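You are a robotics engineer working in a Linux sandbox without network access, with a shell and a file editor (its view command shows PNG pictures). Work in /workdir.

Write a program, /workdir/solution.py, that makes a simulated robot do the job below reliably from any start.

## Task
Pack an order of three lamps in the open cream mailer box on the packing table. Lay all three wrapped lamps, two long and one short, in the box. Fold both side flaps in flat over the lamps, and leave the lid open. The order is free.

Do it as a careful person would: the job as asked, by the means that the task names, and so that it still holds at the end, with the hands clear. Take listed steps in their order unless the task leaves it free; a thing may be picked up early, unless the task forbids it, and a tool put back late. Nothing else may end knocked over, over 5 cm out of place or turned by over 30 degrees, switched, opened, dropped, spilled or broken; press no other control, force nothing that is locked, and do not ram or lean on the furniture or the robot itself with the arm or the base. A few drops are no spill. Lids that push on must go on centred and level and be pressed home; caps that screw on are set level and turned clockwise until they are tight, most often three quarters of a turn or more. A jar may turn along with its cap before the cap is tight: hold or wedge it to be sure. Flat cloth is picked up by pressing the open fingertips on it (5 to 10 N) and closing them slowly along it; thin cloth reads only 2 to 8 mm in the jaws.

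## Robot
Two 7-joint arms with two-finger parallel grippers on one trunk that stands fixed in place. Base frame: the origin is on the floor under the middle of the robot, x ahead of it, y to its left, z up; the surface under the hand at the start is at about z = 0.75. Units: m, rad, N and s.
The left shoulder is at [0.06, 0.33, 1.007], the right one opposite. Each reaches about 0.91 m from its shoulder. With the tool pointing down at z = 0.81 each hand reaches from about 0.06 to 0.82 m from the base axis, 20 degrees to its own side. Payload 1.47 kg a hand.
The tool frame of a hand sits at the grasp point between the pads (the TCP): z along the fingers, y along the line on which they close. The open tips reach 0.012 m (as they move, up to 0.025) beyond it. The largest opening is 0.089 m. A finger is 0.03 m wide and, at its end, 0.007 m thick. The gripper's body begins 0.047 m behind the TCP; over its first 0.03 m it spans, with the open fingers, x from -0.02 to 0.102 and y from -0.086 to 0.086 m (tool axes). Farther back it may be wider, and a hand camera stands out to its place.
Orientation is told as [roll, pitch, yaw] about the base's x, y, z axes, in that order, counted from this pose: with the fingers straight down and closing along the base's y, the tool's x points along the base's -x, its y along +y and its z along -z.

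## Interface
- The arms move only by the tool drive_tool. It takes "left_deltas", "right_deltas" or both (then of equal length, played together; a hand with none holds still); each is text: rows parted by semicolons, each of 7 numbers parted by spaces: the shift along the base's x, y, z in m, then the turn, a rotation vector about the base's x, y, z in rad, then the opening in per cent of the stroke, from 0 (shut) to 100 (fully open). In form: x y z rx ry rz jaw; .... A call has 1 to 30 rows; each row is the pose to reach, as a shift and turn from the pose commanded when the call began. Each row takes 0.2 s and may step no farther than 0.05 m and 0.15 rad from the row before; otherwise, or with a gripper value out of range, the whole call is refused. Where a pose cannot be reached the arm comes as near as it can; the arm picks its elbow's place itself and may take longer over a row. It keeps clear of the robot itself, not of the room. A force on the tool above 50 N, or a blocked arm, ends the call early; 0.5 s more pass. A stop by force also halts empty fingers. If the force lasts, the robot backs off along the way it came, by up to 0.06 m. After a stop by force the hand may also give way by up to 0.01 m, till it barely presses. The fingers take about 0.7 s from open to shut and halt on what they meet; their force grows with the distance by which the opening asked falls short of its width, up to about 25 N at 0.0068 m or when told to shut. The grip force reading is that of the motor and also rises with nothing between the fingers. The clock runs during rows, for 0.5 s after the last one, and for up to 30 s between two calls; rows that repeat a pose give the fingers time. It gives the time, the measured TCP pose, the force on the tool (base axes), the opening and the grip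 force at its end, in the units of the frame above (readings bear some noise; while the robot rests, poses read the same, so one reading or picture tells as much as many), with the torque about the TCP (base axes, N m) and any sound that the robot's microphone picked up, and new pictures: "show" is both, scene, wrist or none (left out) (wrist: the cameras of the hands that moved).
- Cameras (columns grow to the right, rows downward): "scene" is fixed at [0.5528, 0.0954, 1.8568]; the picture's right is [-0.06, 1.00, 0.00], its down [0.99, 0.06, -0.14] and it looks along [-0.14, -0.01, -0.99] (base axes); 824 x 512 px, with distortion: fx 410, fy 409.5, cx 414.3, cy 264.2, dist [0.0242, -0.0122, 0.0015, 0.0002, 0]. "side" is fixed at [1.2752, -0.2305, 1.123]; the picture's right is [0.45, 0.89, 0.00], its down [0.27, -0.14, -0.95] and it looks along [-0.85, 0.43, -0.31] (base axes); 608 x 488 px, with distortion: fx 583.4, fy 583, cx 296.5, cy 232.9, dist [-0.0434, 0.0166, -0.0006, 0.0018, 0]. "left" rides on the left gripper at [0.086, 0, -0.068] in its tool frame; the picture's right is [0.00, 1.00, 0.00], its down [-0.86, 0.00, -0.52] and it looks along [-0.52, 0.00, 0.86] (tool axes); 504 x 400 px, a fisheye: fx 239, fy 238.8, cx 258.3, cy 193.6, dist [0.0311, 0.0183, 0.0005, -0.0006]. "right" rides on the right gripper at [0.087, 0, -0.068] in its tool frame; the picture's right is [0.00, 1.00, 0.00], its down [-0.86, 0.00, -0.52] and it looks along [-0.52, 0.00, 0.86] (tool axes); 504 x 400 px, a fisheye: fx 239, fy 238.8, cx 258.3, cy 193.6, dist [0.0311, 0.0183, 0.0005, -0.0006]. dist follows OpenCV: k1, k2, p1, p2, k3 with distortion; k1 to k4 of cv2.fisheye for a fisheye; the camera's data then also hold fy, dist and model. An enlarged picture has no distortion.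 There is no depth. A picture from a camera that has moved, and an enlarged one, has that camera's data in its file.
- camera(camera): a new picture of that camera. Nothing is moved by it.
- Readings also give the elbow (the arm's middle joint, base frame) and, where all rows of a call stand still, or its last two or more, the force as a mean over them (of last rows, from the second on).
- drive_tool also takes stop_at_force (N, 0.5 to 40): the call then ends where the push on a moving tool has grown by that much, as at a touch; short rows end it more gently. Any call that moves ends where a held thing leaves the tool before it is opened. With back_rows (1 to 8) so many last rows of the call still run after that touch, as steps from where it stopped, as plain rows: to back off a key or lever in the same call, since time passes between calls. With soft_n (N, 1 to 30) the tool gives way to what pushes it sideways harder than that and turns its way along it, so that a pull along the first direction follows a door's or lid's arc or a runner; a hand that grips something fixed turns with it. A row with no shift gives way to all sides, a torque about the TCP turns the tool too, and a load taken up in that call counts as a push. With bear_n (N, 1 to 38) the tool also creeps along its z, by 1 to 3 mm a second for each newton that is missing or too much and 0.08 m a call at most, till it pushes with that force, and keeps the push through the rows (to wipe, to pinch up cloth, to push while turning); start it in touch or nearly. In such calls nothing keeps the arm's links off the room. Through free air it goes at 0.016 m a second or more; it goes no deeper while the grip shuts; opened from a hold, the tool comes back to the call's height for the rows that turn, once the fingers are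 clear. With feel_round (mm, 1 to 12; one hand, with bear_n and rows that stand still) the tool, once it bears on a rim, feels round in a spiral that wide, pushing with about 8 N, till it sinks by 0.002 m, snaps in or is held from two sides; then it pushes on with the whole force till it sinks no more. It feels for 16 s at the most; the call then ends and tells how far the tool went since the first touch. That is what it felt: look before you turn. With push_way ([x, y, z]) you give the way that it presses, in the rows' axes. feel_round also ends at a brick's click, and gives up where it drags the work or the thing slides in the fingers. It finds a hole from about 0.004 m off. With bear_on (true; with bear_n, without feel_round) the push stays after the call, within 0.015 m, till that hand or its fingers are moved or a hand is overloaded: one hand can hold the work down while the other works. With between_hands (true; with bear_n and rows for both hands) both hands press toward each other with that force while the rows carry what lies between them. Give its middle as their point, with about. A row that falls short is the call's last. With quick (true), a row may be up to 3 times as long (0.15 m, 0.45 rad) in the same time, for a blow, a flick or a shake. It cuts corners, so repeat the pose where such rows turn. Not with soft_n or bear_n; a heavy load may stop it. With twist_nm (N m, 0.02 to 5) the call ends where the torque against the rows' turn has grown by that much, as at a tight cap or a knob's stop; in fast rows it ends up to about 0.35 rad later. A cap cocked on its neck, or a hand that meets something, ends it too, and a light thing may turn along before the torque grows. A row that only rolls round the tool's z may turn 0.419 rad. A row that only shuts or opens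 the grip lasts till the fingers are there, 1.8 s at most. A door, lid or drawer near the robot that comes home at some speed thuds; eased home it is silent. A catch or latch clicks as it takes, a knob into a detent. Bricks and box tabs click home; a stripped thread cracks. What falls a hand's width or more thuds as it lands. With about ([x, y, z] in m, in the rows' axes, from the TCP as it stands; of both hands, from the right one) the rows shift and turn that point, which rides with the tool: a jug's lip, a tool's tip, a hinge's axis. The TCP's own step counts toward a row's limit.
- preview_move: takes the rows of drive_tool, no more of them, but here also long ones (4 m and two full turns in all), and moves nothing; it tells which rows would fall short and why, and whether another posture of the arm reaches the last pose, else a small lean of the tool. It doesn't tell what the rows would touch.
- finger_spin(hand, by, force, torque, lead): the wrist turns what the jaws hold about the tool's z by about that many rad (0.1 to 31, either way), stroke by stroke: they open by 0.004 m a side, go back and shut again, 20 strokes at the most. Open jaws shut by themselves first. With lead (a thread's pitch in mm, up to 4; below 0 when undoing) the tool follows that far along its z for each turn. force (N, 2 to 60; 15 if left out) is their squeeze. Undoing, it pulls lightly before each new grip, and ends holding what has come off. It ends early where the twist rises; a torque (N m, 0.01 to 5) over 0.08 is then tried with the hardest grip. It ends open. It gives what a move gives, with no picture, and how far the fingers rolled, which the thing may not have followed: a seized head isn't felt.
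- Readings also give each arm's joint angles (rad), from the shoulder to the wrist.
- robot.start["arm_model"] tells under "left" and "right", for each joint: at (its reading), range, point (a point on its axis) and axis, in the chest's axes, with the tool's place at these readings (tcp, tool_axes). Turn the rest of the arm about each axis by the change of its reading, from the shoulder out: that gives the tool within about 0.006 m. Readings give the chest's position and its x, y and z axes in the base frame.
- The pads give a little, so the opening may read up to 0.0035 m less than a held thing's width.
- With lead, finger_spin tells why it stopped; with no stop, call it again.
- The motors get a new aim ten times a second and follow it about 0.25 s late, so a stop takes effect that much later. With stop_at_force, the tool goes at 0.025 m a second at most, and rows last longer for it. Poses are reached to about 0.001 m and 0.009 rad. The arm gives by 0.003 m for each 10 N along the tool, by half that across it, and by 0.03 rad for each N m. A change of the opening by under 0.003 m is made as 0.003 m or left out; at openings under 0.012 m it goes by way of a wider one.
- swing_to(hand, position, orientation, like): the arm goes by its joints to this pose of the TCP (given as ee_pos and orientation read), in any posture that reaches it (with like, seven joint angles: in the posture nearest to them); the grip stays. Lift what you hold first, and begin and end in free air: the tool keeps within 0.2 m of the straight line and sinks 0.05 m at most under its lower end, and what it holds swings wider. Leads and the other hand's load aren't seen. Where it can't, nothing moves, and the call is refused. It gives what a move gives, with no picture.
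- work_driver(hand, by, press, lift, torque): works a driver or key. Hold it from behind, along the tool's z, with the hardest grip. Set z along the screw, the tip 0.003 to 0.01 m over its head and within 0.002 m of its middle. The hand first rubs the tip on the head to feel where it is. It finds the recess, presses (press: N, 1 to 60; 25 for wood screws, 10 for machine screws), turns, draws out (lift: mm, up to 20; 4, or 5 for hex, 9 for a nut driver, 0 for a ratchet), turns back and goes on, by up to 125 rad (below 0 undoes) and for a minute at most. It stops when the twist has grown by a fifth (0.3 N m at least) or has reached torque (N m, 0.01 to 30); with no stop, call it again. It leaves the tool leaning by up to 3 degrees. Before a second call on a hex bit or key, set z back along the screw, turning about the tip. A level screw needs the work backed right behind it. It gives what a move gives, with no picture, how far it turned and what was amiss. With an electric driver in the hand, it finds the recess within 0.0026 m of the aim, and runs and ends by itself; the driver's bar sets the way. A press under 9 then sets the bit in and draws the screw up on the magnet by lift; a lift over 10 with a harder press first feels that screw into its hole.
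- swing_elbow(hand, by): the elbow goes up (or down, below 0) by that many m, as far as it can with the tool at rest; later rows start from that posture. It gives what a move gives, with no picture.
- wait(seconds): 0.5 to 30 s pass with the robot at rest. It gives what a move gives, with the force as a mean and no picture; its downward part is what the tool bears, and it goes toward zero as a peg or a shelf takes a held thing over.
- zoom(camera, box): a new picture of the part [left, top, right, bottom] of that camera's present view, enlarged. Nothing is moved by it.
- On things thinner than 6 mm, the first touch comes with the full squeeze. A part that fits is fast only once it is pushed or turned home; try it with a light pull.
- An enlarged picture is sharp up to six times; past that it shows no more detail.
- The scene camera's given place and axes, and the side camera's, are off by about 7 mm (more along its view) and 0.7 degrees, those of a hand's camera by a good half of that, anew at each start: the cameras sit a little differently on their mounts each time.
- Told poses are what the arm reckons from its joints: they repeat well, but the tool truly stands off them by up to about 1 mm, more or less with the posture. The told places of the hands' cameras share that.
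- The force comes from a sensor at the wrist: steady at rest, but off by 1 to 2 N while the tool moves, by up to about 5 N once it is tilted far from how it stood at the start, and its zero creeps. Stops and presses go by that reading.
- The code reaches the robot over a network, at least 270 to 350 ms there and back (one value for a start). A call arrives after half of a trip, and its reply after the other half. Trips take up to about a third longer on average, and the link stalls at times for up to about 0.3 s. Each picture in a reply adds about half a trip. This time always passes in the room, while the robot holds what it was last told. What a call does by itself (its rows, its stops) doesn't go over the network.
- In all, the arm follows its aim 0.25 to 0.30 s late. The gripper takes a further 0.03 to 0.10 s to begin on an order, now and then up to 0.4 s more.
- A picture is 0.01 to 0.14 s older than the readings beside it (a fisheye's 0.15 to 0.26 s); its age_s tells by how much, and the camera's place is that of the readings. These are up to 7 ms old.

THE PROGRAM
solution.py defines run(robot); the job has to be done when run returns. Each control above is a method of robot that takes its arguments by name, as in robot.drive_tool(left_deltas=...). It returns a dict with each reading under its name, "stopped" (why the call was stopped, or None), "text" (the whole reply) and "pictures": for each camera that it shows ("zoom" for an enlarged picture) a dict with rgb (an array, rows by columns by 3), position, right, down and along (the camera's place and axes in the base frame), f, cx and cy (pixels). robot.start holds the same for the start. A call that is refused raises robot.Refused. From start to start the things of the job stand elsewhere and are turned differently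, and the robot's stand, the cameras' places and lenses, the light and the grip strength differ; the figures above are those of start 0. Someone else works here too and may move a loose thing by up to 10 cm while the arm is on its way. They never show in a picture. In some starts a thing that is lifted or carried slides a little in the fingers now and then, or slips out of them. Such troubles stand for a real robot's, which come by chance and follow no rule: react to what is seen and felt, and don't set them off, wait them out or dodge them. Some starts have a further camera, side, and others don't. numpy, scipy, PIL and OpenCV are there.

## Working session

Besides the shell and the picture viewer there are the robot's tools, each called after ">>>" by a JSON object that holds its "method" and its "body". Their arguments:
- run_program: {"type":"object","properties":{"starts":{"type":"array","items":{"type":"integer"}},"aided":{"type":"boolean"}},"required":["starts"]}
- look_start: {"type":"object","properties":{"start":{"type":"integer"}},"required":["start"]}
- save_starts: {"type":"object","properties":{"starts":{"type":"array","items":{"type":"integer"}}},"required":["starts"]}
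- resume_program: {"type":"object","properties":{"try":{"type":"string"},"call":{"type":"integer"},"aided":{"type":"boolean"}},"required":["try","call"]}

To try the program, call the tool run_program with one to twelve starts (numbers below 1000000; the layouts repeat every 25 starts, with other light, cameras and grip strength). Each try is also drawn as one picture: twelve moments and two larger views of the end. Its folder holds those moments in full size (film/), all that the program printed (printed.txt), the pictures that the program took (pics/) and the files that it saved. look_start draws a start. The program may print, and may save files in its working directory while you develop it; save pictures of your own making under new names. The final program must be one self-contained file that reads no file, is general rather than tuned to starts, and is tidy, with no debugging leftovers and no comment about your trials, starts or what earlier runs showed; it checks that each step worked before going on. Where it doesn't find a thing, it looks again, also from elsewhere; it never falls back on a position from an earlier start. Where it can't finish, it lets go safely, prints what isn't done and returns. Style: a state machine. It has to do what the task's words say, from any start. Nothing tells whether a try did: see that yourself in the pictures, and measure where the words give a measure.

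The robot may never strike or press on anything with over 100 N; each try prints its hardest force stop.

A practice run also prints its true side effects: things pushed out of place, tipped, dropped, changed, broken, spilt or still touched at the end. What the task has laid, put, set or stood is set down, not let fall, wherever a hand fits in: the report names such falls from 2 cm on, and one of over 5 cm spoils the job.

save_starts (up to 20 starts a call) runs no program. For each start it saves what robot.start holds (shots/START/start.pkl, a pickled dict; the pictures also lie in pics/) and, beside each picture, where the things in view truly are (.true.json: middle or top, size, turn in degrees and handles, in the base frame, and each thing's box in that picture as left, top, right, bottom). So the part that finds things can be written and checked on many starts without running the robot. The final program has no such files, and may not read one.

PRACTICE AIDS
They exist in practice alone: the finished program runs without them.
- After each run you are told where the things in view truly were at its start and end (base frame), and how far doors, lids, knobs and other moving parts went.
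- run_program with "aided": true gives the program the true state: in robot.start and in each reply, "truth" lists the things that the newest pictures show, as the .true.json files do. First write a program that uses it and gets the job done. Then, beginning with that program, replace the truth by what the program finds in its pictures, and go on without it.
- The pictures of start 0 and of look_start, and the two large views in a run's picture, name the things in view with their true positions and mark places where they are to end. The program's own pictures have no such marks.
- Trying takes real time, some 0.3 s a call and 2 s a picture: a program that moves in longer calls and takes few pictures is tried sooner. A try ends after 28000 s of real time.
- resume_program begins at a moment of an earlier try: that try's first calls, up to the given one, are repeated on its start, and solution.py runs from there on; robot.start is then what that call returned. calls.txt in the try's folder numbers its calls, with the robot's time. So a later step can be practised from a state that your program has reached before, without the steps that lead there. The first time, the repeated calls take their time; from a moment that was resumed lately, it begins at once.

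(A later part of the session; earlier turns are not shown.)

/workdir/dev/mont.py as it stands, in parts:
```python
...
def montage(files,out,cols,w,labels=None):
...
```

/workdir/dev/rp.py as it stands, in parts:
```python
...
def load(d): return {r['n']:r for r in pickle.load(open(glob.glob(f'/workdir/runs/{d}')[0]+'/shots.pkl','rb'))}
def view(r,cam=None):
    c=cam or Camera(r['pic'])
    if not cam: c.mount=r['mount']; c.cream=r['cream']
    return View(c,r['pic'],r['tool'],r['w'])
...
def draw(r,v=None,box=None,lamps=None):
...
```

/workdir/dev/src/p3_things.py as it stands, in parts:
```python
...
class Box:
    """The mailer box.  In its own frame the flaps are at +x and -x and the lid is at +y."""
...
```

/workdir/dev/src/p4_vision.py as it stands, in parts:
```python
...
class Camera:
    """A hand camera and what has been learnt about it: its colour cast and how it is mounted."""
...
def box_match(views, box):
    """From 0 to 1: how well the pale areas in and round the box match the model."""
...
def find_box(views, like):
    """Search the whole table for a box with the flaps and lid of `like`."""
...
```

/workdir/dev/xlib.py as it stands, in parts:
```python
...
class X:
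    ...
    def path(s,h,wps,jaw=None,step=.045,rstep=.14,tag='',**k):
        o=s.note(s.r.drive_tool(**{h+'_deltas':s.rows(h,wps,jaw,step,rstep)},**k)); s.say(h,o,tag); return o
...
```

```bash
cd /workdir && cat dev/src/p5_plan.py
```

```text
# --------------------------------------------------------------------------- planning

TIP_GAP = 0.006                 # between the fingertips and what a lamp lies on
LET_GO = 0.008                  # how much wider than a lamp the jaws open to leave it
SHUT_HALF = 0.013               # half the thickness of the shut fingers
PINCH_OPENING = 0.04
FLAT = 10 * DEG
PITCHES = np.array([10, 20, 30]) * DEG


@dataclass(frozen=True, eq=False)
class Scene:
    """What is known about the table.  A lamp in a hand is not part of it."""
    box: Box
    lamps: dict
    table: Block
    fixtures: list

    def obstacles(self, flaps=SIDES):
        return self.box.blocks(flaps) + self.fixtures + [b for lamp in self.lamps.values() for b in lamp.blocks()]

    def with_lamp(self, lamp):
        return replace(self, lamps={**self.lamps, lamp.kind: lamp})

    def without(self, kind):
        return replace(self, lamps={other: lamp for other, lamp in self.lamps.items() if other != kind})

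    def with_box(self, box):
        """The scene with the box elsewhere; the lamps in it go along."""
        old = self.box
        carried = {kind: lamp.seen_from(old.origin, old.axes).placed(box.origin, box.axes)
                   for kind, lamp in self.lamps.items() if old.surrounds(lamp.centre)}
        return replace(self, box=box, lamps={**self.lamps, **carried})

    def on_table(self, points):
        offsets = (points - self.table.centre) @ self.table.axes
        return bool(np.all(np.abs(offsets[..., :2]) < self.table.half[:2] - 0.05))

    def packed(self):
        """The lamps that lie well in the box, from its front wall to its lid."""
        low = [lamp for lamp in self.lamps.values() if self.box.surrounds(lamp.spine(share=0.9))
               and lamp.spine()[:, 2].max() < TABLE + RIM - LAMP_HEIGHT / 2]
        if len(low) < len(KINDS):       # one that lies askew leaves no room for the others
            low = [lamp for lamp in low if abs(wrap(lamp.yaw - self.box.yaw, np.pi)) < 35 * DEG]
        return sorted(low, key=lambda lamp: self.box.to_own(lamp.centre)[1])

    def loose(self):
        packed = self.packed()
        return [lamp for lamp in self.lamps.values() if lamp not in packed]

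    def lane(self):
        """The middle and the width of the widest free strip in the box."""
        bounds = [-INNER_Y]
        for lamp in self.packed():
            bounds.extend(np.sort(self.box.to_own(lamp.spine(share=0.5))[:, 1]) + [-lamp.half[1], lamp.half[1]])
        low, high = max(np.reshape([*bounds, INNER_Y], (-1, 2)), key=np.diff)
        return (low + high) / 2, high - low


@dataclass(frozen=True, eq=False)
class Stroke:
    """A piece of work: the hand comes down to the first point of `way` and leaves from the last."""
    arm: Arm
    axes: np.ndarray
    way: np.ndarray
    opening: float
    cost: float


def cheapest(options):
    return min(filter(None, options), key=lambda stroke: stroke.cost, default=None)


def feasible(arm, ways, frames, opening, costs, obstacles, load=None, least=0.002):
    """Those of the candidates that are in reach and touch nothing, the best first."""
    ends = [ways[:, 0], ways[:, -1]][:ways.shape[1]]
    paths = np.concatenate([ways, *map(arm.way_up, ends)], axis=1)
    reached, wrists = arm.posture(paths, frames[:, None])
    index = np.flatnonzero(reached.all(axis=1))
    if not len(index):
        return []
    ample, count = 0.012, paths.shape[1]
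    body = hand_blocks(opening) + (load.blocks() if load else [])
    gaps = np.minimum(clearance(body, paths[index], frames[index].repeat(count, axis=0), obstacles, ample),
                      clearance([WRIST], wrists[index], np.eye(3), obstacles, ample)).reshape(-1, count).min(axis=1)
    turns = Rotation.from_matrix(frames[index] @ arm.axes.T).magnitude()
    costs = costs[index] + 4 * (1 - gaps / ample) ** 2 + np.minimum(2 * turns, 0.3)
    return [Stroke(arm, frames[index[i]], ways[index[i]], opening, costs[i])
            for i in np.argsort(costs) if gaps[i] > least]


def low_fingers(spots, frames, opening, support):
    """TCPs that put the fingers' middle line through the spots and their tips just over the support."""
    along = frames[..., 2]
    tips = support + TIP_GAP + 0.016 * abs(frames[..., 2, 0]) + (opening / 2 + 0.007) * abs(frames[..., 2, 1])
    return spots + along * ((tips - spots[..., 2]) / along[..., 2] - tip_reach(opening))[..., None]


def grasps(scene, arm, lamp):
    """Ways to take the lamp across its middle, the best first."""
    others = scene.without(lamp.kind)
    own = lamp.seen_from(lamp.centre, lamp.axes)
    lifted = clearance(own.blocks(), arm.way_up(lamp.centre), lamp.axes, scene.box.blocks() + scene.fixtures)
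    if lifted.min() < (-0.003 if scene.box.surrounds(lamp.centre) else 0.004):
        return []
    sense, pitch, offset = combinations([0, np.pi], [-10 * DEG, 0, *PITCHES], np.arange(-2, 3) * 0.013)
    frames = tool_axes(lamp.yaw + sense, pitch)
    spots = lamp.centre + np.outer(offset, lamp.axes[:, 0])
    ways = low_fingers(spots, frames, lamp.kind.width, spots[:, 2] - LAMP_HEIGHT / 2)[:, None]
    costs = 2 * abs(pitch - 12 * DEG) + (offset / 0.018) ** 2
    return (feasible(arm, ways, frames, lamp.kind.width + 0.024, costs, others.obstacles())
            or feasible(arm, ways, frames, lamp.kind.width + 0.012, costs + 3, others.obstacles(), least=-0.002))


def set_downs(arm, held, centres, lamp_axes, costs, obstacles, least=0.002):
    frames = lamp_axes @ held.axes.T
    ways = (centres - frames @ held.centre)[:, None]
    return feasible(arm, ways, frames, held.kind.width + LET_GO, costs, obstacles, held, least)


def plan_lay(scene, arm, held):
    """Lay the held lamp along the widest free strip of the box."""
    along, across, sense, roll = combinations([-0.012, 0, 0.012], [-0.012, -0.003, 0, 0.003, 0.012],
                                              [0, np.pi], np.array([-12, -6, 0, 6, 12]) * DEG)
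    centres = scene.box.to_world(np.c_[along, across + scene.lane()[0], FLOOR + LAMP_HEIGHT / 2 + 0.01 * abs(roll)])
    costs = 20 * (abs(along) + abs(across)) + (roll / 0.18) ** 2
    return cheapest(set_downs(arm, held, centres, about(2, scene.box.yaw + sense) @ about(0, roll), costs,
                              scene.obstacles(), least=0.0))


def plan_direct(scene, arms, lamp):
    """A grasp from which the same hand can go on to lay the lamp in the box."""
    options = []
    for arm in arms:
        for grasp in grasps(scene, arm, lamp):
            if options and grasp.cost > cheapest(options).cost - 0.3 or len(options) > 7:
                break
            lay = plan_lay(scene.without(lamp.kind), arm, lamp.seen_from(grasp.way[0], grasp.axes))
            if lay:
                options.append(replace(grasp, cost=grasp.cost + lay.cost))
    return cheapest(options)


def plan_any_grasp(scene, arms, lamp):
    return cheapest(grasp for arm in arms for grasp in grasps(scene, arm, lamp))


def plan_stage(scene, arms, arm, station):
    """Set the held lamp down where a hand can take it to the box once that stands at `station`."""
    later = scene.with_box(station)
    x, y, yaw = combinations(np.arange(0.3, 0.62, 0.05), np.arange(-0.25, 0.42, 0.05), np.arange(12) * 30 * DEG)
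    centres, frames = at_height(np.c_[x, y, x], TABLE + LAMP_HEIGHT / 2), about(2, yaw)
    column = Block(0.05 * UP, np.eye(3), arm.load.half + 0.05 * UP)
    room = clearance([column], centres, frames, scene.obstacles() + station.blocks(), 0.06)
    costs = np.hypot(x - 0.45, y) - 10 * room
    for i in np.argsort(costs)[:200]:
        lamp = Lamp(arm.load.kind, centres[i], frames[i])
        if room[i] > 0.02 and scene.on_table(lamp.spine()):
            stroke = cheapest(set_downs(arm, arm.load, centres[[i]], frames[[i]], costs[[i]], scene.obstacles()))
            if stroke and plan_direct(replace(later, lamps={}), arms, lamp):
                return stroke
    return None


def plan_nudge(scene, arms, lamp, side):
    """Push a lamp in the box to the wall on that side with the shut fingers."""
    box, width = scene.box, lamp.kind.width
    sense, pitch, roll, gap = combinations([0, np.pi], [*PITCHES, 38 * DEG], np.arange(-2, 3) * 10 * DEG,
                                           [0.008, 0.002, -0.006])
    frames = tool_axes(box.yaw + sense, pitch, roll)
    spots = np.tile(box.to_own(lamp.centre), (len(gap), 2, 1))
    spots[:, 0, 1] -= side * (width / 2 + SHUT_HALF + gap)
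    spots[:, 1, 1] = side * (INNER_Y - width - SHUT_HALF)
    ways = low_fingers(box.to_world(spots), frames[:, None], 0.0, TABLE + FLOOR)
    costs = 2 * abs(pitch - 12 * DEG) + (roll / 0.2) ** 2 + ((0.008 - gap) / 0.005) ** 2
    obstacles = scene.without(lamp.kind).obstacles()
    return cheapest(s for arm in arms for s in feasible(arm, ways, frames, 0.0, costs, obstacles, least=-0.004))


def plan_fold(scene, arms, side):
    """Sweep a flap over with the shut fingers, at one of its ends, where it has no slot."""
    box, options = scene.box, []
    angles = np.linspace(box.flap(side) + 14 * DEG, 0, 9)
    for arm in arms:
        end, lean, spin = combinations([-0.062, 0.062], np.arange(0, 51, 10) * DEG, np.arange(-2, 3) * 45 * DEG)
        hinges = np.c_[np.full_like(end, side * HINGE_X), end, np.full_like(end, HINGE_Z + WALL / 2)]
        bearing = arm.bearing(box.to_world(hinges))
        frames = rotation(lean[:, None] * heading(bearing - np.pi / 2)) @ tool_axes(bearing + spin)
        own = box.axes.T @ frames
        # The flap's top edge rests on the side of the fingers until it has passed their slant,
        # and from then on their leading corner rests on its face.
        slant = np.minimum(angles, np.arctan2(-own[:, 2, 2], side * own[:, 0, 2])[:, None])
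        spoke = np.array([[-side, 0, 0], UP, [0, 0, 0]])
        contact = hinges[:, None] + (FLAP_LENGTH * heading(angles) - 0.018 * heading(slant)) @ spoke
        leading = np.clip(8 * heading(slant - np.pi / 2) @ spoke @ own, -1, 1) * [0.016, 0.008, 0]
        ways = box.to_world(contact - (leading + tip_reach(0.0) * UP) @ own.transpose(0, 2, 1))
        options += feasible(arm, ways, frames, 0.0, 2 * lean + 0.5 * abs(spin),
                            box.lid_sheets()[1:] + [box.flap_sheet(-side)] + scene.fixtures)[:1]
    return cheapest(options)


def plan_pinch(scene, arms, target, side):
    """Take a standing flap by its top edge, such that the hand can slide the box to `target`."""
    box, card = scene.box, scene.box.flap_sheet(side)
    if not 70 * DEG < box.flap(side) < 135 * DEG:
        return None
    end, sense, pitch = combinations([-0.06, 0.06], SIDES, np.arange(-10, 41, 10) * DEG)
    across, outward, inward = card.axes.T
    frames = np.stack([np.outer(sense, across), np.outer(sense, inward), np.tile(-outward, (len(end), 1))], axis=-1)
    frames = frames @ about(1, pitch)
    grips = card.centre + np.outer(end, across) + (card.half[1] - 0.002) * outward
    ways = np.stack([grips + 0.045 * outward, grips], axis=1)
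    carried = target.to_world(box.to_own(ways)), target.axes @ box.axes.T @ frames
    options = []
    for arm, i in itertools.product(arms, range(len(end))):
        costs = abs(pitch[[i]] - 10 * DEG)
        here = feasible(arm, ways[[i]], frames[[i]], PINCH_OPENING, costs, scene.obstacles([-side]))
        if here and feasible(arm, carried[0][[i]], carried[1][[i]], PINCH_OPENING, costs, scene.fixtures):
            options += here
    return cheapest(options)


def workable(scene, arms):
    """Whether the box can be filled and both its flaps folded where it stands."""
    empty, box = replace(scene, lamps={}), scene.box
    lamp = Lamp(KINDS[1], box.to_world([0, 0, FLOOR + LAMP_HEIGHT / 2]), box.axes)
    frames = tool_axes(box.yaw, PITCHES)
    holds = map(lamp.seen_from, low_fingers(lamp.centre, frames, lamp.kind.width, TABLE + FLOOR), frames)
    lays = (set_downs(arm, held, np.tile(lamp.centre, (3, 1)), about(2, box.yaw + sense) @ about(0, [-0.1, 0, 0.1]),
                      np.zeros(3), empty.obstacles()) for held in holds for arm in arms for sense in (0, np.pi))
    return (any(lays) and all(plan_nudge(empty, arms, lamp, side) for side in SIDES)
            and all(plan_fold(empty, arms, side) for side in SIDES))


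def sweep_gaps(box, target, obstacles):
    """The box's distance from the obstacles, stage by stage on its way to `target`."""
    stages = [box.adjusted(share * target.shift_from(box)) for share in np.linspace(0, 1, 6)]
    return clearance(replace(box, x=0.0, y=0.0, yaw=0.0).blocks(), [stage.origin - TABLE * UP for stage in stages],
                     [stage.axes for stage in stages], obstacles)


def slides_freely(box, target, obstacles):
    gaps = sweep_gaps(box, target, obstacles)
    return gaps.min() > min(0.01, gaps[0] - 0.001)


def plan_station(scene, arms):
    """The nearest place for the box at which it can be worked on and covers no lamp.

    Returns that place and the lamps that have to be cleared out of the way first.
    """
    def graspable(box, lamp, at_most=np.inf):
        grasp = plan_any_grasp(replace(scene, box=box, lamps={}, fixtures=[]), arms, lamp)
        return grasp and grasp.cost < at_most

    box = scene.box
    outside = [lamp for lamp in scene.loose() if not box.surrounds(lamp.centre)]
    covered = [lamp for lamp in outside if not graspable(box, lamp, 5.0)]
    if not covered and workable(scene, arms):
        return box, []
    shifts = np.transpose(combinations(np.arange(-10, 4) * 0.02, np.arange(-6, 7) * 0.02, np.arange(-2, 3) * 0.2))
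    costs = norm(shifts[:, :2]) + 0.15 * abs(shifts[:, 2])
    best, best_cost = (box, []), np.inf
    for i in np.argsort(costs)[1:]:
        if costs[i] > best_cost:
            break
        target = box.adjusted(shifts[i])
        short = box.adjusted(shifts[i] * (1 - 0.008 / costs[i]))        # it may not get quite there
        if (slides_freely(box, target, scene.fixtures + [b for lamp in covered for b in lamp.blocks()])
                and all(graspable(short, lamp, 1.5) for lamp in covered) and workable(scene.with_box(short), arms)):
            in_the_way = [lamp for lamp in outside
                          if not (slides_freely(box, target, lamp.blocks()) and graspable(target, lamp, 2.5))]
            if costs[i] + 0.03 * len(in_the_way) < best_cost:
                best, best_cost = (target, in_the_way), costs[i] + 0.03 * len(in_the_way)
    return best


def viewpoint(arm, target, spin, least_lean):
    """A hand pose whose camera looks down at the target from close by."""
    bearing, leans = arm.bearing(target), np.arange(least_lean, 66 * DEG, 5 * DEG)
    frames = rotation(np.outer(leans, heading(bearing - np.pi / 2))) @ tool_axes(bearing + spin, 20 * DEG)
    for distance in (0.30, 0.38, 0.46):
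        points = target - frames @ ([0.086, 0, -0.068] + distance * np.array([-0.34, 0, 0.94]))
        usable = np.flatnonzero(arm.reaches(points, frames) & (points[:, 2] > TRAVEL))
        if len(usable):
            return points[usable[0]], frames[usable[0]]
    return None
```

```bash
cd /workdir && cat dev/src/p6_job.py
```

```text
# --------------------------------------------------------------------------- the job

class State(Enum):
    START = auto()
    SURVEY = auto()         # look the whole table over
    CHOOSE = auto()         # decide on the next step from what is known
    SLIDE = auto()          # bring the box within reach or off a lamp, or put it back
    PICK = auto()
    LAY = auto()            # the held lamp into the box
    STAGE = auto()          # the held lamp onto the table, for a better grasp
    NUDGE = auto()          # a lamp in the box to the wall, to make room
    FOLD = auto()
    RECOVER = auto()
    GIVE_UP = auto()
    DONE = auto()


class Packer:
    """The state machine.  Each state is the method of its name, which returns the next state."""

    MOST_STEPS, MOST_SETBACKS = 140, 14

    def __init__(self, robot):
        self.robot = robot
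        self.arms = [Arm(robot, name) for name in ("left", "right")]
        self.cameras = {arm: Camera(robot.start["pictures"][arm.name]) for arm in self.arms}
        self.scene = None
        self.kind = self.side = self.station = None     # what the chosen step is about
        self.slid = np.zeros(3)                         # how far the hands have moved the box
        self.surveys = 0
        self.fresh = False                              # nothing was touched since the last survey

    def run(self):
        state, setbacks = State.START, 0
        for _ in range(self.MOST_STEPS):
            try:
                state = getattr(self, state.name.lower())()
            except (Setback, self.robot.Refused) as trouble:
                print(f"{state.name.lower()}: {trouble}")
                setbacks += 1
                state = State.RECOVER if setbacks < self.MOST_SETBACKS else State.GIVE_UP
            if state is State.DONE:
                return
        self.give_up()

    # ---- states

    def start(self):
        for arm in sorted(self.arms, key=lambda arm: arm.side * arm.point[1]):
            arm.park()
        return State.SURVEY

    def survey(self):
        aside = (0, 25 * DEG, -25 * DEG)[self.surveys % 3]      # each survey looks from elsewhere
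        self.surveys += 1
        views = []
        for arm in self.arms:
            for point, axes in (([0.44, arm.side * 0.30, 1.08], tool_axes(aside, 8 * DEG)),
                                ([0.52, arm.side * 0.25, 1.10], tool_axes(aside - arm.side * 80 * DEG, 25 * DEG))):
                self.go(arm, np.array(point), axes)
                views.append(self.snap(arm))
        box = find_box(views, self.scene.box if self.scene else Box(0.0, 0.0, 0.0))
        if box_match(views, box) < 0.6:
            raise Setback("the box is not to be seen")
        for arm in reversed(self.arms):
            for spin in (-80 * DEG, 80 * DEG):
                pose = viewpoint(arm, box.to_world([0, 0.05, RIM]), arm.side * spin + aside, abs(aside))
                if pose:
                    self.go(arm, *pose)
                    views.append(self.snap(arm))
        self.scene = self.read_scene(views, self.read_box(views, box))
        self.fresh = True
        return State.CHOOSE

    def choose(self):
        if self.holder():
            return State.LAY if plan_lay(self.scene, self.holder(), self.holder().load) else State.STAGE
        if len(self.scene.lamps) < len(KINDS):
            return State.SURVEY
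        return self.choose_packing() if self.scene.loose() else self.choose_closing()

    def choose_packing(self):
        scene = self.scene
        self.station, in_the_way = plan_station(scene, self.arms)
        if self.station is not scene.box and not in_the_way:
            return State.SLIDE
        for lamp, side in self.off_the_walls():
            self.kind, self.side = lamp.kind, side
            return State.NUDGE
        candidates = in_the_way or [lamp for lamp in scene.loose() if scene.box.surrounds(lamp.centre)] or scene.loose()
        options = [(stroke.cost, lamp.kind) for lamp in candidates if (stroke := self.plan_pick(lamp))]
        if not options:
            raise Setback("no lamp can be grasped")
        self.kind = min(options, key=lambda option: option[0] + KINDS.index(option[1]))[1]
        self.station = self.station if in_the_way else None
        return State.PICK

    def choose_closing(self):
        scene, box = self.scene, self.scene.box
        standing = [side for side in SIDES if box.flap(side) > FLAT]
        if self.out_of_place():
            self.station = box.adjusted(-self.slid)
            pinch, handle = self.plan_slide()
            if pinch:
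                standing.remove(handle)
                if not standing:
                    return State.SLIDE
        if standing:
            self.side = min(standing, key=lambda side: box.flap_sheet(side).centre[0])
            return State.FOLD
        if not self.fresh:
            return State.SURVEY
        for arm in self.arms:
            arm.park()
        print("All three lamps lie in the box, both side flaps are folded in, and the lid is open.")
        return State.DONE

    def slide(self):
        pinch = self.approach(lambda: self.plan_slide()[0])
        arm, box = pinch.arm, self.scene.box
        arm.creep(pinch.way)
        arm.set_jaw(0.0)
        point, axes = box.to_own(arm.point), box.axes.T @ arm.axes
        shift = self.station.shift_from(box)
        stages = [box.adjusted(share * shift) for share in np.linspace(0, 1, 25)]
        try:
            if not arm.drive([(stage.to_world(point), stage.axes @ axes) for stage in stages], stop_at_force=12):
                raise Setback("the box does not slide")
        finally:
            turned = arm.axes @ axes.T
            x, y, _ = arm.point - turned @ point
            self.scene = self.scene.with_box(replace(box, x=x, y=y, yaw=np.arctan2(turned[1, 0], turned[0, 0])))
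            self.slid += self.scene.box.shift_from(box)
            arm.set_jaw(pinch.opening)
            arm.line(arm.point + turned @ box.axes.T @ (pinch.way[0] - pinch.way[1]), step=0.015)
        expected = self.scene.box
        self.withdraw(arm)
        self.slid += self.scene.box.shift_from(expected)
        return State.CHOOSE

    def pick(self):
        grasp = self.approach(lambda: self.plan_pick(self.lamp(self.kind)))
        arm = grasp.arm
        arm.creep(grasp.way)
        self.look(arm)
        held = self.lamp(self.kind).seen_from(arm.point, arm.axes)
        if abs(held.centre[0]) > 0.04 or abs(held.centre[1]) > 0.012:
            raise Setback(f"the {self.kind.name} is not between the fingers")
        if not arm.grip(self.kind.width):
            arm.set_jaw(grasp.opening)
            raise Setback(f"the {self.kind.name} was not gripped")
        lamp = self.squared_in_jaws(held).placed(*arm.measured())
        arm.load = trace_lamp(self.snap(arm), lamp, self.scene.box).seen_from(*arm.measured())
        self.scene = self.scene.without(self.kind)
        self.withdraw(arm)
        return State.STAGE if self.station else State.CHOOSE

    def lay(self):
        arm = self.holder()
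        kind = arm.load.kind
        self.set_down(self.approach(lambda: plan_lay(self.scene, arm, arm.load)))
        if self.lamp(kind) not in self.scene.packed():
            raise Setback(f"the {kind.name} does not lie well in the box")
        return State.CHOOSE

    def stage(self):
        self.set_down(self.approach(
            lambda: plan_stage(self.scene, self.arms, self.holder(), self.station or self.scene.box)))
        return State.CHOOSE

    def nudge(self):
        stroke = self.approach(lambda: plan_nudge(self.scene, self.arms, self.lamp(self.kind), self.side))
        arm, box, lamp = stroke.arm, self.scene.box, self.lamp(self.kind)
        arm.creep(stroke.way[0])
        arm.feel(stroke.way[1], force=5.0, step=0.004)
        arm.line(arm.point + 0.006 * unit(stroke.way[0] - stroke.way[1]))
        x, _, z = box.to_own(lamp.centre)
        at_wall = box.to_world([x, self.side * (INNER_Y - lamp.half[1]), z])
        self.scene = self.scene.with_lamp(Lamp(self.kind, at_wall, box.axes))
        self.withdraw(arm)
        return State.CHOOSE

    def fold(self):
        stroke = self.approach(lambda: plan_fold(self.scene, self.arms, self.side))
        arm = stroke.arm
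        arm.creep(stroke.way[0])
        arm.creep(stroke.way[1:-1], force=6.0)
        arm.touch_down(stroke.way[-1])
        self.scene = replace(self.scene, box=self.scene.box.with_flap(self.side, 0.0))
        self.withdraw(arm)
        return State.CHOOSE

    def recover(self):
        for arm in self.arms:
            if arm.load and not arm.holding():
                print(f"The {arm.load.kind.name} has slipped out of the {arm.name} hand.")
                arm.load = None
            arm.rise()
        self.station = None
        return State.SURVEY

    def give_up(self):
        for arm in self.arms:
            with suppress(Setback, self.robot.Refused):
                if arm.load and arm.holding():
                    stroke = plan_stage(self.scene, self.arms, arm, self.scene.box)
                    if stroke:
                        self.go(arm, arm.way_up(stroke.way[0])[arm.HOVER], stroke.axes)
                    arm.feel(at_height(arm.point, TABLE + 0.02), step=0.003)
                    arm.set_jaw(arm.width + 2 * LET_GO)
                arm.load = None
                arm.park()
        packed = [lamp.kind for lamp in self.scene.packed()] if self.scene else []
        undone = [f"the {kind.name} is not in the box" for kind in KINDS if kind not in packed]
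        if not self.scene or max(self.scene.box.flaps) > FLAT:
            undone.append("the side flaps are not both folded in")
        if self.out_of_place():
            undone.append("the box is not back in its place")
        print("Not done: " + ("; ".join(undone) or "the last check") + ".")
        return State.DONE

    # ---- decisions

    def holder(self):
        return next((arm for arm in self.arms if arm.load), None)

    def out_of_place(self):
        return norm(self.slid[:2]) > 0.015 or abs(self.slid[2]) > 8 * DEG

    def off_the_walls(self):
        """The packed lamps that have to make room, each with the side that it is to go to."""
        box, packed = self.scene.box, self.scene.packed()
        sides = (-1, 1)
        if len(packed) == 1:            # the nearer wall, or else the one away from the robot
            sides = (1 if box.to_own(packed[0].centre)[1] + 0.02 * box.axes[0, 1] > 0 else -1,)
        return [(lamp, side) for lamp, side in zip(packed, sides)
                if side * box.to_own(lamp.centre)[1] + lamp.half[1] < INNER_Y - 0.009]

    def plan_pick(self, lamp):
        """A grasp that leads straight to the box, unless a much safer one is to be had."""
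        anyhow = plan_any_grasp(self.scene, self.arms, lamp)
        return cheapest([plan_direct(self.scene, self.arms, lamp), anyhow and replace(anyhow, cost=anyhow.cost + 7)])

    def plan_slide(self):
        """The best pinch for sliding the box to its station, and the flap that it takes."""
        pinches = {plan_pinch(self.scene, self.arms, self.station, side): side for side in SIDES}
        return cheapest(pinches), pinches[cheapest(pinches)]

    @staticmethod
    def squared_in_jaws(held):
        """The closing jaws centre a lamp and turn it along their pads."""
        normal = np.sign(held.axes[1, 1]) * np.eye(3)[1]
        return Lamp(held.kind, held.centre * [1, 0, 1], rotation(np.cross(held.axes[:, 1], normal)) @ held.axes)

    # ---- moves

    def go(self, arm, point, axes):
        for other in self.arms:
            if other is not arm:
                other.park()
        arm.travel(point, axes)

    def approach(self, plan):
        """Come down over a stroke's first point by stages, looking and planning anew at each."""
        self.fresh, stroke = False, plan()
        for _ in range(7):
            if not stroke:
                raise Setback("there is no safe way to do this")
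            arm, steps = stroke.arm, stroke.arm.way_up(stroke.way[0])
            if not arm.load:
                arm.jaw = stroke.opening
            aligned = norm(turn_between(arm.axes, stroke.axes)) < 13 * DEG
            if aligned and norm(steps[arm.GATE] - arm.point) < 0.02:
                arm.line(steps[arm.GATE], stroke.axes)
                return stroke
            if aligned and norm(steps[arm.HOVER] - arm.point) < 0.04:
                arm.line(steps[[arm.HOVER, arm.GATE]], stroke.axes, step=0.02)
            else:
                self.go(arm, steps[arm.HOVER], stroke.axes)
            self.look(arm)
            stroke = plan()
        raise Setback("the plan keeps changing")

    def set_down(self, stroke):
        arm = stroke.arm
        arm.touch_down(stroke.way[0])
        if not arm.holding():
            raise Setback("the hand is empty")
        lamp, arm.load = arm.load.placed(arm.point, arm.axes), None
        arm.set_jaw(max(stroke.opening, arm.width + LET_GO))
        self.scene = self.scene.with_lamp(laid_flat(lamp, self.scene.box))
        self.withdraw(arm)

    def withdraw(self, arm):
        arm.rise()
        self.look(arm)

    # ---- looking

    def snap(self, arm):
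        """A view from that hand.  A lamp in its jaws is measured, and then left out of the view."""
        picture = self.robot.camera(camera=arm.name)["pictures"][arm.name]
        view = View(self.cameras[arm], picture, arm.measured(), arm.width)
        if arm.load:
            lamp = fit_lamp([view], arm.load.placed(*arm.measured()), self.scene.box, IN_JAWS)
            if not arm.holding() or lamp_gone([view], lamp, self.scene.box):
                raise Setback(f"the {lamp.kind.name} is not in the jaws as it was")
            arm.load = lamp.seen_from(*arm.measured())
            points, normals = replace(lamp, traced=None).silhouette(view.eye)
            view.cover(points + 0.005 * normals)
        return view

    def look(self, arm):
        """Bring up to date what this hand has close before it, and search for what has gone from its place."""
        view, box = self.snap(arm), self.scene.box
        if view.shows(box) and norm(view.eye - box.origin) < 0.45:
            box = fit_box([view], box, (24, 12, 6, 3), hinges=0.03)
            if box_match([view], box) < 0.8:
                box = find_box([view], self.scene.box)
                if not view.shows(box) or box_match([view], box) < 0.88:
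                    raise Setback("the box is not as it was")
            self.scene = self.scene.with_box(box)
        for kind, lamp in self.scene.lamps.items():
            if in_good_view(view, lamp, box):
                lamp = fit_lamp([view], lamp, box)
                if lamp_gone([view], lamp, box):
                    print(f"The {kind.name} is not where it was.")
                    self.scene = self.scene.without(kind)
                else:
                    self.scene = self.scene.with_lamp(lamp)

    def lamp(self, kind):
        if kind not in self.scene.lamps:
            raise Setback(f"the {kind.name} has to be found again")
        return self.scene.lamps[kind]

    def read_box(self, views, box):
        learn_cream(views, box)
        box = fit_box(views, read_flaps(views, box), hinges=0.1)
        if any(view.shows(box) and box_match([view], box) < 0.7 for view in views):
            raise Setback("the pictures of the box do not agree")
        return fit_box(views, box, (12, 8, 5, 3, 3), hinges=0.03, calibrate=not self.scene)

    def read_scene(self, views, box):
        table, fixtures = find_table(views, box), find_bin(views)
        kinds = [kind for kind in KINDS if not (self.holder() and self.holder().load.kind == kind)]
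        lamps = find_lamps(views, kinds, box, table, fixtures)
        if self.scene and min(box.flaps) < 45 * DEG:        # a folded flap hides what was packed
            lamps.update({lamp.kind: lamp for lamp in self.scene.with_box(box).packed()
                          if lamp.kind not in lamps or box.surrounds(lamps[lamp.kind].centre)})
        for kind in kinds:
            if kind not in lamps:
                raise Setback(f"the {kind.name} is not to be seen")
        scene = Scene(box, lamps, table, fixtures)
        return replace(scene, fixtures=fixtures + find_clutter(views, box, table, scene.obstacles() + box.sheets()))


def run(robot):
    Packer(robot).run()
```

```bash
cd /workdir && cat dev/dbg.py dev/rp.py dev/sm.py dev/lg.sh dev/ed.py dev/build.sh; ls runs
```

```text
# ======== debug tail
import pickle as _pk, time as _time, traceback as _tb
np.set_printoptions(precision=1, suppress=True, linewidth=200)
class _Spy:
    def __init__(s, r): s.r=r; s.start=r.start; s.Refused=r.Refused; s.truth=[]; s.pic=None; s.clock=0; s.f=open('log.txt','w'); s.n=0
    def log(s,*a): print(*a,file=s.f,flush=True)
    def __getattr__(s,k):
        def call(**kw):
            o=getattr(s.r,k)(**kw); s.n+=1; s.clock=o.get('clock',s.clock)
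            if k=='camera': s.truth=o.get('truth') or []; s.pic=o['pictures'][kw['camera']]
            else:
                h=kw.get('hand') or ('left' if 'left_deltas' in kw else 'right')
                s.log('      .',s.n,k[0],'t%.1f'%s.clock,h[0],o[h+'_ee_pos'],'F',o[h+'_contact_force'],'w',o[h+'_grip_width'],o[h+'_finger_force'],'q',np.array(o[h+'_joint angles']))
                if o['stopped'] or o.get('heard'): s.log('    !',s.n,o['stopped'],o.get('heard',''),o[h+'_contact_force'])
            return o
        return call
def _terr(p,truth):
    out=[]; T={t['name']:t for t in truth if 'top' not in t}; sc=p.scene
    if not sc: return ''
    r,l=T.get('mailer box right flap'),T.get('mailer box left flap')
    if r and l:
        a,b=np.array(r['pivot']),np.array(l['pivot']); tb=Box(*((a+b)/2)[:2],np.arctan2(*(a-b)[1::-1]))
        out.append(f"box{sc.box.shift_from(tb)*[1e3,1e3,57]} true {r['now']},{l['now']}")
    L=dict(sc.lamps); h=p.holder()
    if h: L[h.load.kind]=h.load.placed(*h.measured())
    for t in truth:
        if 'lamp' in t['name']:
            k=min(KINDS,key=lambda k:abs(k.length-max(t['size'])))
            if k in L: out.append(f"{k.name[:5]}{np.r_[(L[k].centre-t['centre'])@L[k].axes*1e3,wrap(L[k].yaw-(t['yaw']+90)*DEG,np.pi)/DEG].round().astype(int)}"+(f"t{t.get('tilt')}" if t.get('tilt') else ''))
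    return ' '.join(out)
def _own(p):
    sc=p.scene
    if not sc: return ''
    b=sc.box; h=p.holder()
    return f"B({b.x:.3f},{b.y:.3f},{b.yaw/DEG:.1f}) f{np.array([*b.flaps,b.lid])/DEG} "+' '.join(f"{l.kind.name[:5]}{np.r_[b.to_own(l.centre)*1e3,wrap(l.yaw-b.yaw,np.pi)/DEG].round().astype(int)}" for l in sc.lamps.values() if b.surrounds(l.centre))+(f" held{np.r_[h.load.centre*1e3,np.arctan(h.load.axes[2,0]/h.load.axes[0,0])/DEG]}" if h else '')
class _P(Packer):
    shots=[]
    def snap(s,arm):
        rec=dict(n=s.robot.n+1,arm=arm.name,tool=arm.measured(),w=arm.width,mount=s.cameras[arm].mount,cream=s.cameras[arm].cream,load=arm.load and (KINDS.index(arm.load.kind),arm.load.centre,arm.load.axes,arm.load.traced),
                 box=s.scene and tuple(vars(s.scene.box)[k] for k in('x','y','yaw','flaps','lid')),lamps=s.scene and [(KINDS.index(k),l.centre,l.axes) for k,l in s.scene.lamps.items()],fix=s.scene and [(b.centre,b.axes,b.half) for b in [s.scene.table]+s.scene.fixtures],survey=s.surveys,state=s.now)
        try: s.view=super().snap(arm); return s.view
        finally: rec.update(pic={k:v for k,v in s.robot.pic.items()},truth=s.robot.truth); s.shots.append(rec)
    def look(s,arm,*a,**k):
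        try: return super().look(arm,*a,**k)
        finally: s.robot.log('   look',s.robot.n,arm.name[0],'z%.3f'%(arm.point[2]-TABLE),'m%.2f'%box_match([s.view],s.scene.box),_own(s),'|',_terr(s,s.robot.truth))
    def approach(s,*a,**k):
        st=super().approach(*a,**k); Q=st.axes
        s.robot.log(f"   stroke {st.arm.name} p{np.arcsin(Q[2,0])/DEG:.0f} r{np.arcsin(Q[2,1])/DEG:.0f} c{st.cost:.1f} o{st.opening:.3f}",st.way[-1]*1e3); return st
def _wrap(name):
    def f(s):
        s.now=name
        try: r=getattr(Packer,name)(s)
        except Exception as e: s.robot.log('SETBACK',name,s.robot.n,repr(e)); raise
        if name=='survey': s.robot.log('   surveyed',_own(s),'|',_terr(s,s.robot.truth),'fix',[b.centre[:2]*100 for b in s.scene.fixtures])
        if r is not State.CHOOSE: s.robot.log(r.name,s.robot.n,'t%.0f'%s.robot.clock,s.kind and s.kind.name,s.side,'slid',s.slid*[1e3,1e3,57])
        return r
    return f
for _s in State:
    if hasattr(Packer,_s.name.lower()): setattr(_P,_s.name.lower(),_wrap(_s.name.lower()))
def run(robot):
    p=_P(_Spy(robot))
    try: p.run()
    finally: _pk.dump(p.shots,open('shots.pkl','wb'))
"""replay: python dev/rp.py RUNDIR cols width n1 n2 ...  -> dev/m.png (model before the look drawn in)"""
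import pickle,sys,glob,time
sys.path.insert(0,'/workdir/dev')
from mont import *
from sol import *
np.set_printoptions(precision=1,suppress=True,linewidth=170)
def load(d): return {r['n']:r for r in pickle.load(open(glob.glob(f'/workdir/runs/{d}')[0]+'/shots.pkl','rb'))}
def view(r,cam=None):
    c=cam or Camera(r['pic'])
    if not cam: c.mount=r['mount']; c.cream=r['cream']
    return View(c,r['pic'],r['tool'],r['w'])
def scene(r):
    if not r['box']: return None
    F=[Block(*b) for b in r['fix']]
    return Scene(Box(*r['box']),{KINDS[k]:Lamp(KINDS[k],c,a) for k,c,a in r['lamps']},F[0],F[1:])
def held(r): return r['load'] and Lamp(KINDS[r['load'][0]],*r['load'][1:])
def draw(r,v=None,box=None,lamps=None):
    v=v or view(r); sc=scene(r); im=r['pic']['rgb'][...,::-1].copy()
    box=box or (sc and sc.box)
    if lamps is None: lamps=(list(sc.lamps.values()) if sc else [])+([held(r).placed(*r['tool'])] if r['load'] else [])
    if box:
        for q in v.project(box.outline()[0][cream_outline(v,box)[0]]): cv2.circle(im,np.int32(q.round()),1,(0,0,255),-1)
    for l in lamps:
        for q in v.project(l.silhouette(v.eye)[0]): cv2.circle(im,np.int32(q.round()),1,(0,255,0),-1)
    cv2.putText(im,f"{r['n']} {r['state']}",(5,20),0,.6,(0,255,255),2)
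    return im
if __name__=='__main__':
    S=load(sys.argv[1]); montage([draw(S[int(n)]) for n in sys.argv[4:]],'/workdir/dev/m.png',int(sys.argv[2]),int(sys.argv[3]))
"""summary of runs: python dev/sm.py PREFIX"""
import sys,glob,re
for d in sorted(glob.glob(f'/workdir/runs/{sys.argv[1]}*'),key=lambda s:int(s.split('start')[-1])):
    out=[]
    for l in open(d+'/log.txt'):
        w=l.split()
        if l.startswith('SETBACK'): out.append('\n    <<'+w[2]+' '+l.split('(',1)[1].strip()[1:-2][:150]+'>>')
        elif l[0].isupper(): out.append(w[0][:4].lower()+(':'+w[3][:4] if w[0]=='PICK' else '')+w[1])
        elif w[0]=='stroke': out[-1]+=f'({w[1][0]} {w[2]} {w[3]} {w[4]})'.replace(' r0 ',' ').replace(' r-0 ',' ')
        elif w[0]=='!' and ('as was asked' not in l): out.append('!'+' '.join(w[1:])[:70])
    print(d.split('/')[-1],' '.join(out))
#!/bin/bash
# lg.sh RUN from to [all]: log lines between call numbers
awk -v a=$2 -v b=$3 '{n=0; for(i=1;i<=3;i++) if($i ~ /^[0-9]+$/){n=$i;break}; if(n) c=n; if(c>=a&&c<=b) print}' /workdir/runs/$1/log.txt | ( [ -n "$4" ] && cat || grep -v '^      \.' ) | sed 's/; the commanded.*got//; s/the force on the tool changed by as much as was asked/F/; s/  */ /g' | cut -c1-260
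import glob
def sub(n,*pairs):
    p=glob.glob(f'/workdir/dev/src/p{n}_*.py')[0] if isinstance(n,int) else n
    s=open(p).read()
    for a,b in zip(pairs[::2],pairs[1::2]):
        assert s.count(a)==1,(p,a,s.count(a)); s=s.replace(a,b)
    open(p,'w').write(s)
def span(n,a,b,new):
    p=glob.glob(f'/workdir/dev/src/p{n}_*.py')[0] if isinstance(n,int) else n
    s=open(p).read(); assert s.count(a)==1,(a,s.count(a)); i=s.index(a); j=s.index(b,i+len(a)) if b else len(s)
    open(p,'w').write(s[:i]+new+s[j:])
#!/bin/bash
cd /workdir; cat dev/src/p*.py > dev/sol.py; cat dev/sol.py "$@" > solution.py
003_start2
004_start2
005_start2
006_start2
007_start2
008_start2
009_start2
010_start2
011_start2
012_start16
012_start4
012_start5
012_start7
013_start2
014_start2
015_start1
015_start10
015_start14
015_start3
015_start4
015_start5
015_start7
015_start9
```

```bash
cd /workdir && python dev/sm.py 015 2>&1 | cut -c1-600 | head -80
```

```text
015_start1 surv2 
    <<20 the pictures of the box do not agree>> surv20 
    <<29 the box is not to be seen>> surv29 
    <<39 the box is not to be seen>> surv39 
    <<49 the box is not to be seen>> surv49 
    <<59 the box is not to be seen>> surv59 
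    <<69 the box is not to be seen>> surv69 
    <<79 the box is not to be seen>> surv79 
    <<89 the box is not to be seen>> surv89 
    <<99 the box is not to be seen>> surv99 
    <<109 the box is not to be seen>> surv109 
    <<119 the box is not to be seen>> surv119 
    <<129 the box is not to be seen>> surv129 
    <<139 the box is not to be seen>> surv139 
    <<149 the box is not to be seen>> done150
015_start3 surv2 pick:thic20(r p20 c0.6) lay36(r p21 c0.0) nudg46(r p20 c1.1) pick:thin56(r p20 c1.5) lay70(r p20 r-6 c0.6) nudg80(r p20 c1.2) pick:shor88(r p20 c1.9) lay102(r p21 c1.3) fold112(l p10 c0.4) fold124(l p30 c1.1) surv136 done155
015_start4 surv2 slid20(l p19 r20 c0.2) pick:thin32(l p10 c0.4) lay46(l p12 c0.0) nudg56(l p10 r-10 c5.3) 
    <<60 the left hand met something on its way>> surv61 nudg79(l p10 r-10 c5.2) 
    <<85 the left hand met something on its way>> surv86 nudg104(l p10 r-10 c5.3) 
    <<110 the left hand met something on its way>> surv111 nudg129(l p10 r-10 c5.2) surv139 nudg157(l p10 r-10 c5.2) 
    <<163 the left hand met something on its way>> surv164 nudg182(l p10 r-10 c5.2) 
    <<188 the left hand met something on its way>> surv189 nudg207(l p10 r-10 c5.2) 
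    <<213 the left hand met something on its way>> surv214 nudg232(l p10 r-10 c5.2) surv242 nudg260(l p10 r-10 c4.9) 
    <<266 the left hand met something on its way>> surv267 nudg285(l p10 r-10 c4.9) 
    <<291 the left hand met something on its way>> surv292 nudg310(l p10 r-10 c4.9) 
    <<316 the left hand met something on its way>> surv317 nudg335(l p10 r-10 c4.9) 
    <<341 the left hand met something on its way>> surv342 nudg360(l p10 r-10 c4.9) 
    <<366 the left hand met something on its way>> surv367 nudg385(l p10 r-10 c4.9) 
    <<391 the left hand met something on its way>> surv392 nudg410(l p10 r-10 c4.9) 
    <<416 the left hand met something on its way>> surv417 nudg435(l p10 r-10 c4.9) 
    <<441 the left hand met something on its way>> done443
015_start5 surv2 slid20(l p9 r21 c0.0) pick:thic32(l p20 c0.6) lay45(l p22 c0.0) nudg55(l p10 c0.6) pick:thin65(l p10 c0.8) lay80(l p9 r6 c0.5) nudg90(l p10 c0.9) pick:shor98(l p10 c1.8) lay113(l p8 c1.6) fold123(l p30 c1.0) slid135(l p9 r21 c0.0) fold147(l p0 c0.0) surv158 done177
015_start7 surv2 
    <<20 the pictures of the box do not agree>> surv20 
    <<31 it found no way there; nothing moved>> surv31 
    <<43 it found no way there; nothing moved>> surv43 
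    <<62 the pictures of the box do not agree>> surv62 
    <<71 the box is not to be seen>> surv71 
    <<81 the box is not to be seen>> surv81 
    <<91 the box is not to be seen>> surv91 
    <<101 the box is not to be seen>> surv101 
    <<111 the box is not to be seen>> surv111 
    <<121 the box is not to be seen>> surv121 
    <<131 the box is not to be seen>> surv131 
    <<141 the box is not to be seen>> surv141 
    <<151 the box is not to be seen>> surv151 
    <<161 the box is not to be seen>> done162
015_start9 surv2 slid20(l p9 r21 c0.0) pick:thin32(l p10 c0.4) lay46(l p11 c0.0) nudg56(l p10 c0.6) pick:shor64(l p10 c0.5) lay79(l p8 c0.3) nudg89(l p10 c0.2) pick:thic97(l p30 c9.7) stag113(l p31 c-0.6) pick:thic123(l p10 c2.2) lay138 
    <<152 the plan keeps changing>> surv152 lay170 
    <<172 there is no safe way to do this>> surv172 lay190 
    <<192 there is no safe way to do this>> surv192 lay210 
    <<224 the plan keeps changing>> surv224 lay242 
    <<246 there is no safe way to do this>> 
    <<247 the left hand fell short>> 
    <<248 the left hand fell short>> 
    <<249 the left hand fell short>> 
    <<250 the left hand fell short>> 
    <<251 the left hand fell short>> 
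    <<252 the left hand fell short>> surv253 lay271 
    <<275 there is no safe way to do this>> 
    <<276 the left hand fell short>> 
    <<277 the left hand fell short>> done278
015_start10 surv2 slid20(l p9 r-24 c0.0) pick:thic32(l p20 c1.1) lay47(l p19 r6 c0.7) nudg57(r p30 c1.8) pick:thin68(l p20 c1.3) lay84(l p21 c0.9) nudg94(r p30 c1.8) pick:shor105(l p10 c2.6) lay121(l p9 r6 c2.1) fold131(l p20 c0.7) slid142(l p9 r-27 c0.0) fold154(l p20 c0.7) surv166 fold184 
    <<184 there is no safe way to do this>> surv184 done203
015_start14 surv2 
    <<20 the pictures of the box do not agree>> surv20 
    <<38 the thick long lamp is not to be seen>> surv38 
    <<56 the thick long lamp is not to be seen>> surv56 
    <<74 the pictures of the box do not agree>> surv74 
    <<83 the box is not to be seen>> surv83 
    <<93 the box is not to be seen>> surv93 
    <<103 the box is not to be seen>> surv103 
    <<113 the box is not to be seen>> surv113 
    <<123 the box is not to be seen>> surv123 
    <<133 the box is not to be seen>> surv133 
    <<143 the box is not to be seen>> surv143 
    <<153 the box is not to be seen>> surv153 
    <<163 the box is not to be seen>> surv163 
    <<173 the box is not to be seen>> done174
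```

```bash
cd /workdir && cat dev/mont.py dev/t1.py | head -60; python - <<'E'
import sys; sys.path.insert(0,'dev')
from rp import *
S=load('015_start1'); ns=sorted(S)[:8]; print(ns)
cams={}
vs=[]
for n in ns:
    r=S[n]; c=cams.setdefault(r['arm'],Camera(r['pic'])); vs.append(view(r,c))
print({k:c.cream for k,c in cams.items()})
b=find_box(vs[:4],Box(0.,0.,0.)); print(b,[round(box_match([v],b),2) for v in vs])
for t in S[ns[-1]]['truth']: print(t['name'],t.get('centre'),t.get('yaw'),t.get('pivot'))
montage([draw(S[n],v,b) for n,v in zip(ns,vs)],'dev/m.png',4,450)
E
```

```text
import sys,cv2,numpy as np
def montage(files,out,cols,w,labels=None):
    ims=[]
    for i,f in enumerate(files):
        im=cv2.imread(f) if isinstance(f,str) else f
        h=int(im.shape[0]*w/im.shape[1])
        im=cv2.resize(im,(w,h),interpolation=cv2.INTER_AREA if w<im.shape[1] else cv2.INTER_CUBIC)
        if labels: cv2.putText(im,str(labels[i]),(5,20),0,0.6,(0,255,255),2)
        ims.append(im)
    H=max(i.shape[0] for i in ims)
    rows=(len(ims)+cols-1)//cols
    M=np.zeros((rows*H,cols*w,3),np.uint8)
    for i,im in enumerate(ims):
        M[(i//cols)*H:(i//cols)*H+im.shape[0],(i%cols)*w:(i%cols+1)*w]=im
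    cv2.imwrite(out,M)
if __name__=='__main__':
    montage(sys.argv[4:],sys.argv[1],int(sys.argv[2]),int(sys.argv[3]),[f.split('/')[-1][:-4] for f in sys.argv[4:]])
import pickle,sys,time,glob
sys.path.insert(0,'dev')
from mont import *
from sol import *
np.set_printoptions(precision=1,suppress=True,linewidth=150)
def tbox(T):
    r=np.array(T['mailer box right flap']['pivot']);l=np.array(T['mailer box left flap']['pivot']); c=(r+l)/2; d=np.array(T['mailer box tuck flap']['pivot'])-c
    return Box(c[0],c[1],np.arctan2(d[1],d[0])-np.pi/2)
if __name__=='__main__':
  ims=[]
  for f in sorted(glob.glob('runs/012*/data.pkl')):
    out,T,L=pickle.load(open(f,'rb')); t=time.time()
    C={o[1]:Camera(o[4]) for o in out[:2]}
    V=[View(C[o[1]],o[4],o[2],o[3]) for o in out]; tb=tbox(T)
    b=find_box(V[:4],Box(0,0,0)); print(f,b.shift_from(tb)*[1000,1000,57],round(agreement(V[:4],b),2),round(time.time()-t,1))
    b=fit_box(V,b,(12,8,5,3,3),True); print('   cal',b.shift_from(tb)*[1000,1000,57],np.array([*b.flaps,b.lid])/DEG,[round(agreement([v],b),2) for v in V])
    for c in C.values(): print('     ',c.mount*([1000]*3+[57]*3+[1]))
    cr=[]
    for v in V:
        g=v.grid(3); k=b.trace(v.eye,v.rays(g))[0]==CREAM; cr.append(round(float(np.median(v.raw_hue[g][k])-v.cream),3))
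    print('     cream',cr,' single', [fit_box([v],b).shift_from(b)*[1000,1000,57] for v in V[2:]])
    for v,o in list(zip(V,out))[4:8:3]:
        im=cv2.resize(o[4]['rgb'][...,::-1],None,fx=2,fy=2,interpolation=cv2.INTER_CUBIC)
        i,n,p=match_edges(v,b,5); uv=v.project(b.outline()[0][i]); e=p-dot(uv,n)-v.camera.mount[6]
        for a,nn,ee in zip(uv,n,e):
            cv2.line(im,np.int32(a*2+1),np.int32((a+nn*ee*8)*2+1),(0,0,255),1); cv2.circle(im,np.int32(a*2+1),1,(255,0,0),-1)
        ims.append(im)
  montage(ims[:4],'dev/m.png',2,800)
[4, 6, 9, 11, 13, 15, 18, 20]
{'left': np.float32(-0.16193512), 'right': np.float32(0.23702401)}
Box(x=np.float64(0.6397928716208198), y=np.float64(-0.29898431245559687), yaw=np.float64(4.057367418391293), flaps=(np.float64(1.9199628517106537), np.float64(1.919959719932364)), lid=np.float64(3.1590530093788964)) [np.float64(0.0), np.float64(0.0), np.float64(0.64), np.float64(0.57), np.float64(0.58), np.float64(0.54), np.float64(0.49), np.float64(0.49)]
long wrapped lamp [0.335, -0.101, 0.771] -156.0 None
mailer box None 86.0 None
long wrapped lamp [0.345, -0.271, 0.771] 92.0 None
short wrapped lamp [0.478, 0.189, 0.771] 65.0 None
mailer box right flap [0.832, 0.117, 0.843] None [0.834, 0.104, 0.808]
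mailer box left flap [0.817, -0.108, 0.843] None [0.82, -0.096, 0.808]
blue bin [0.7, -0.332, 0.815] -96.0 None
large bubble wrap sheet [0.711, -0.334, 0.774] None None
small bubble wrap sheet [0.707, -0.332, 0.76] None None
small bubble wrap sheet [0.699, -0.333, 0.755] None None
small bubble wrap sheet [0.717, -0.334, 0.765] None None
mailer box tuck flap [0.554, 0.023, 0.824] None [0.56, 0.023, 0.81]
mailer box lid [0.647, 0.017, 0.81] None [0.736, 0.01, 0.811]
```

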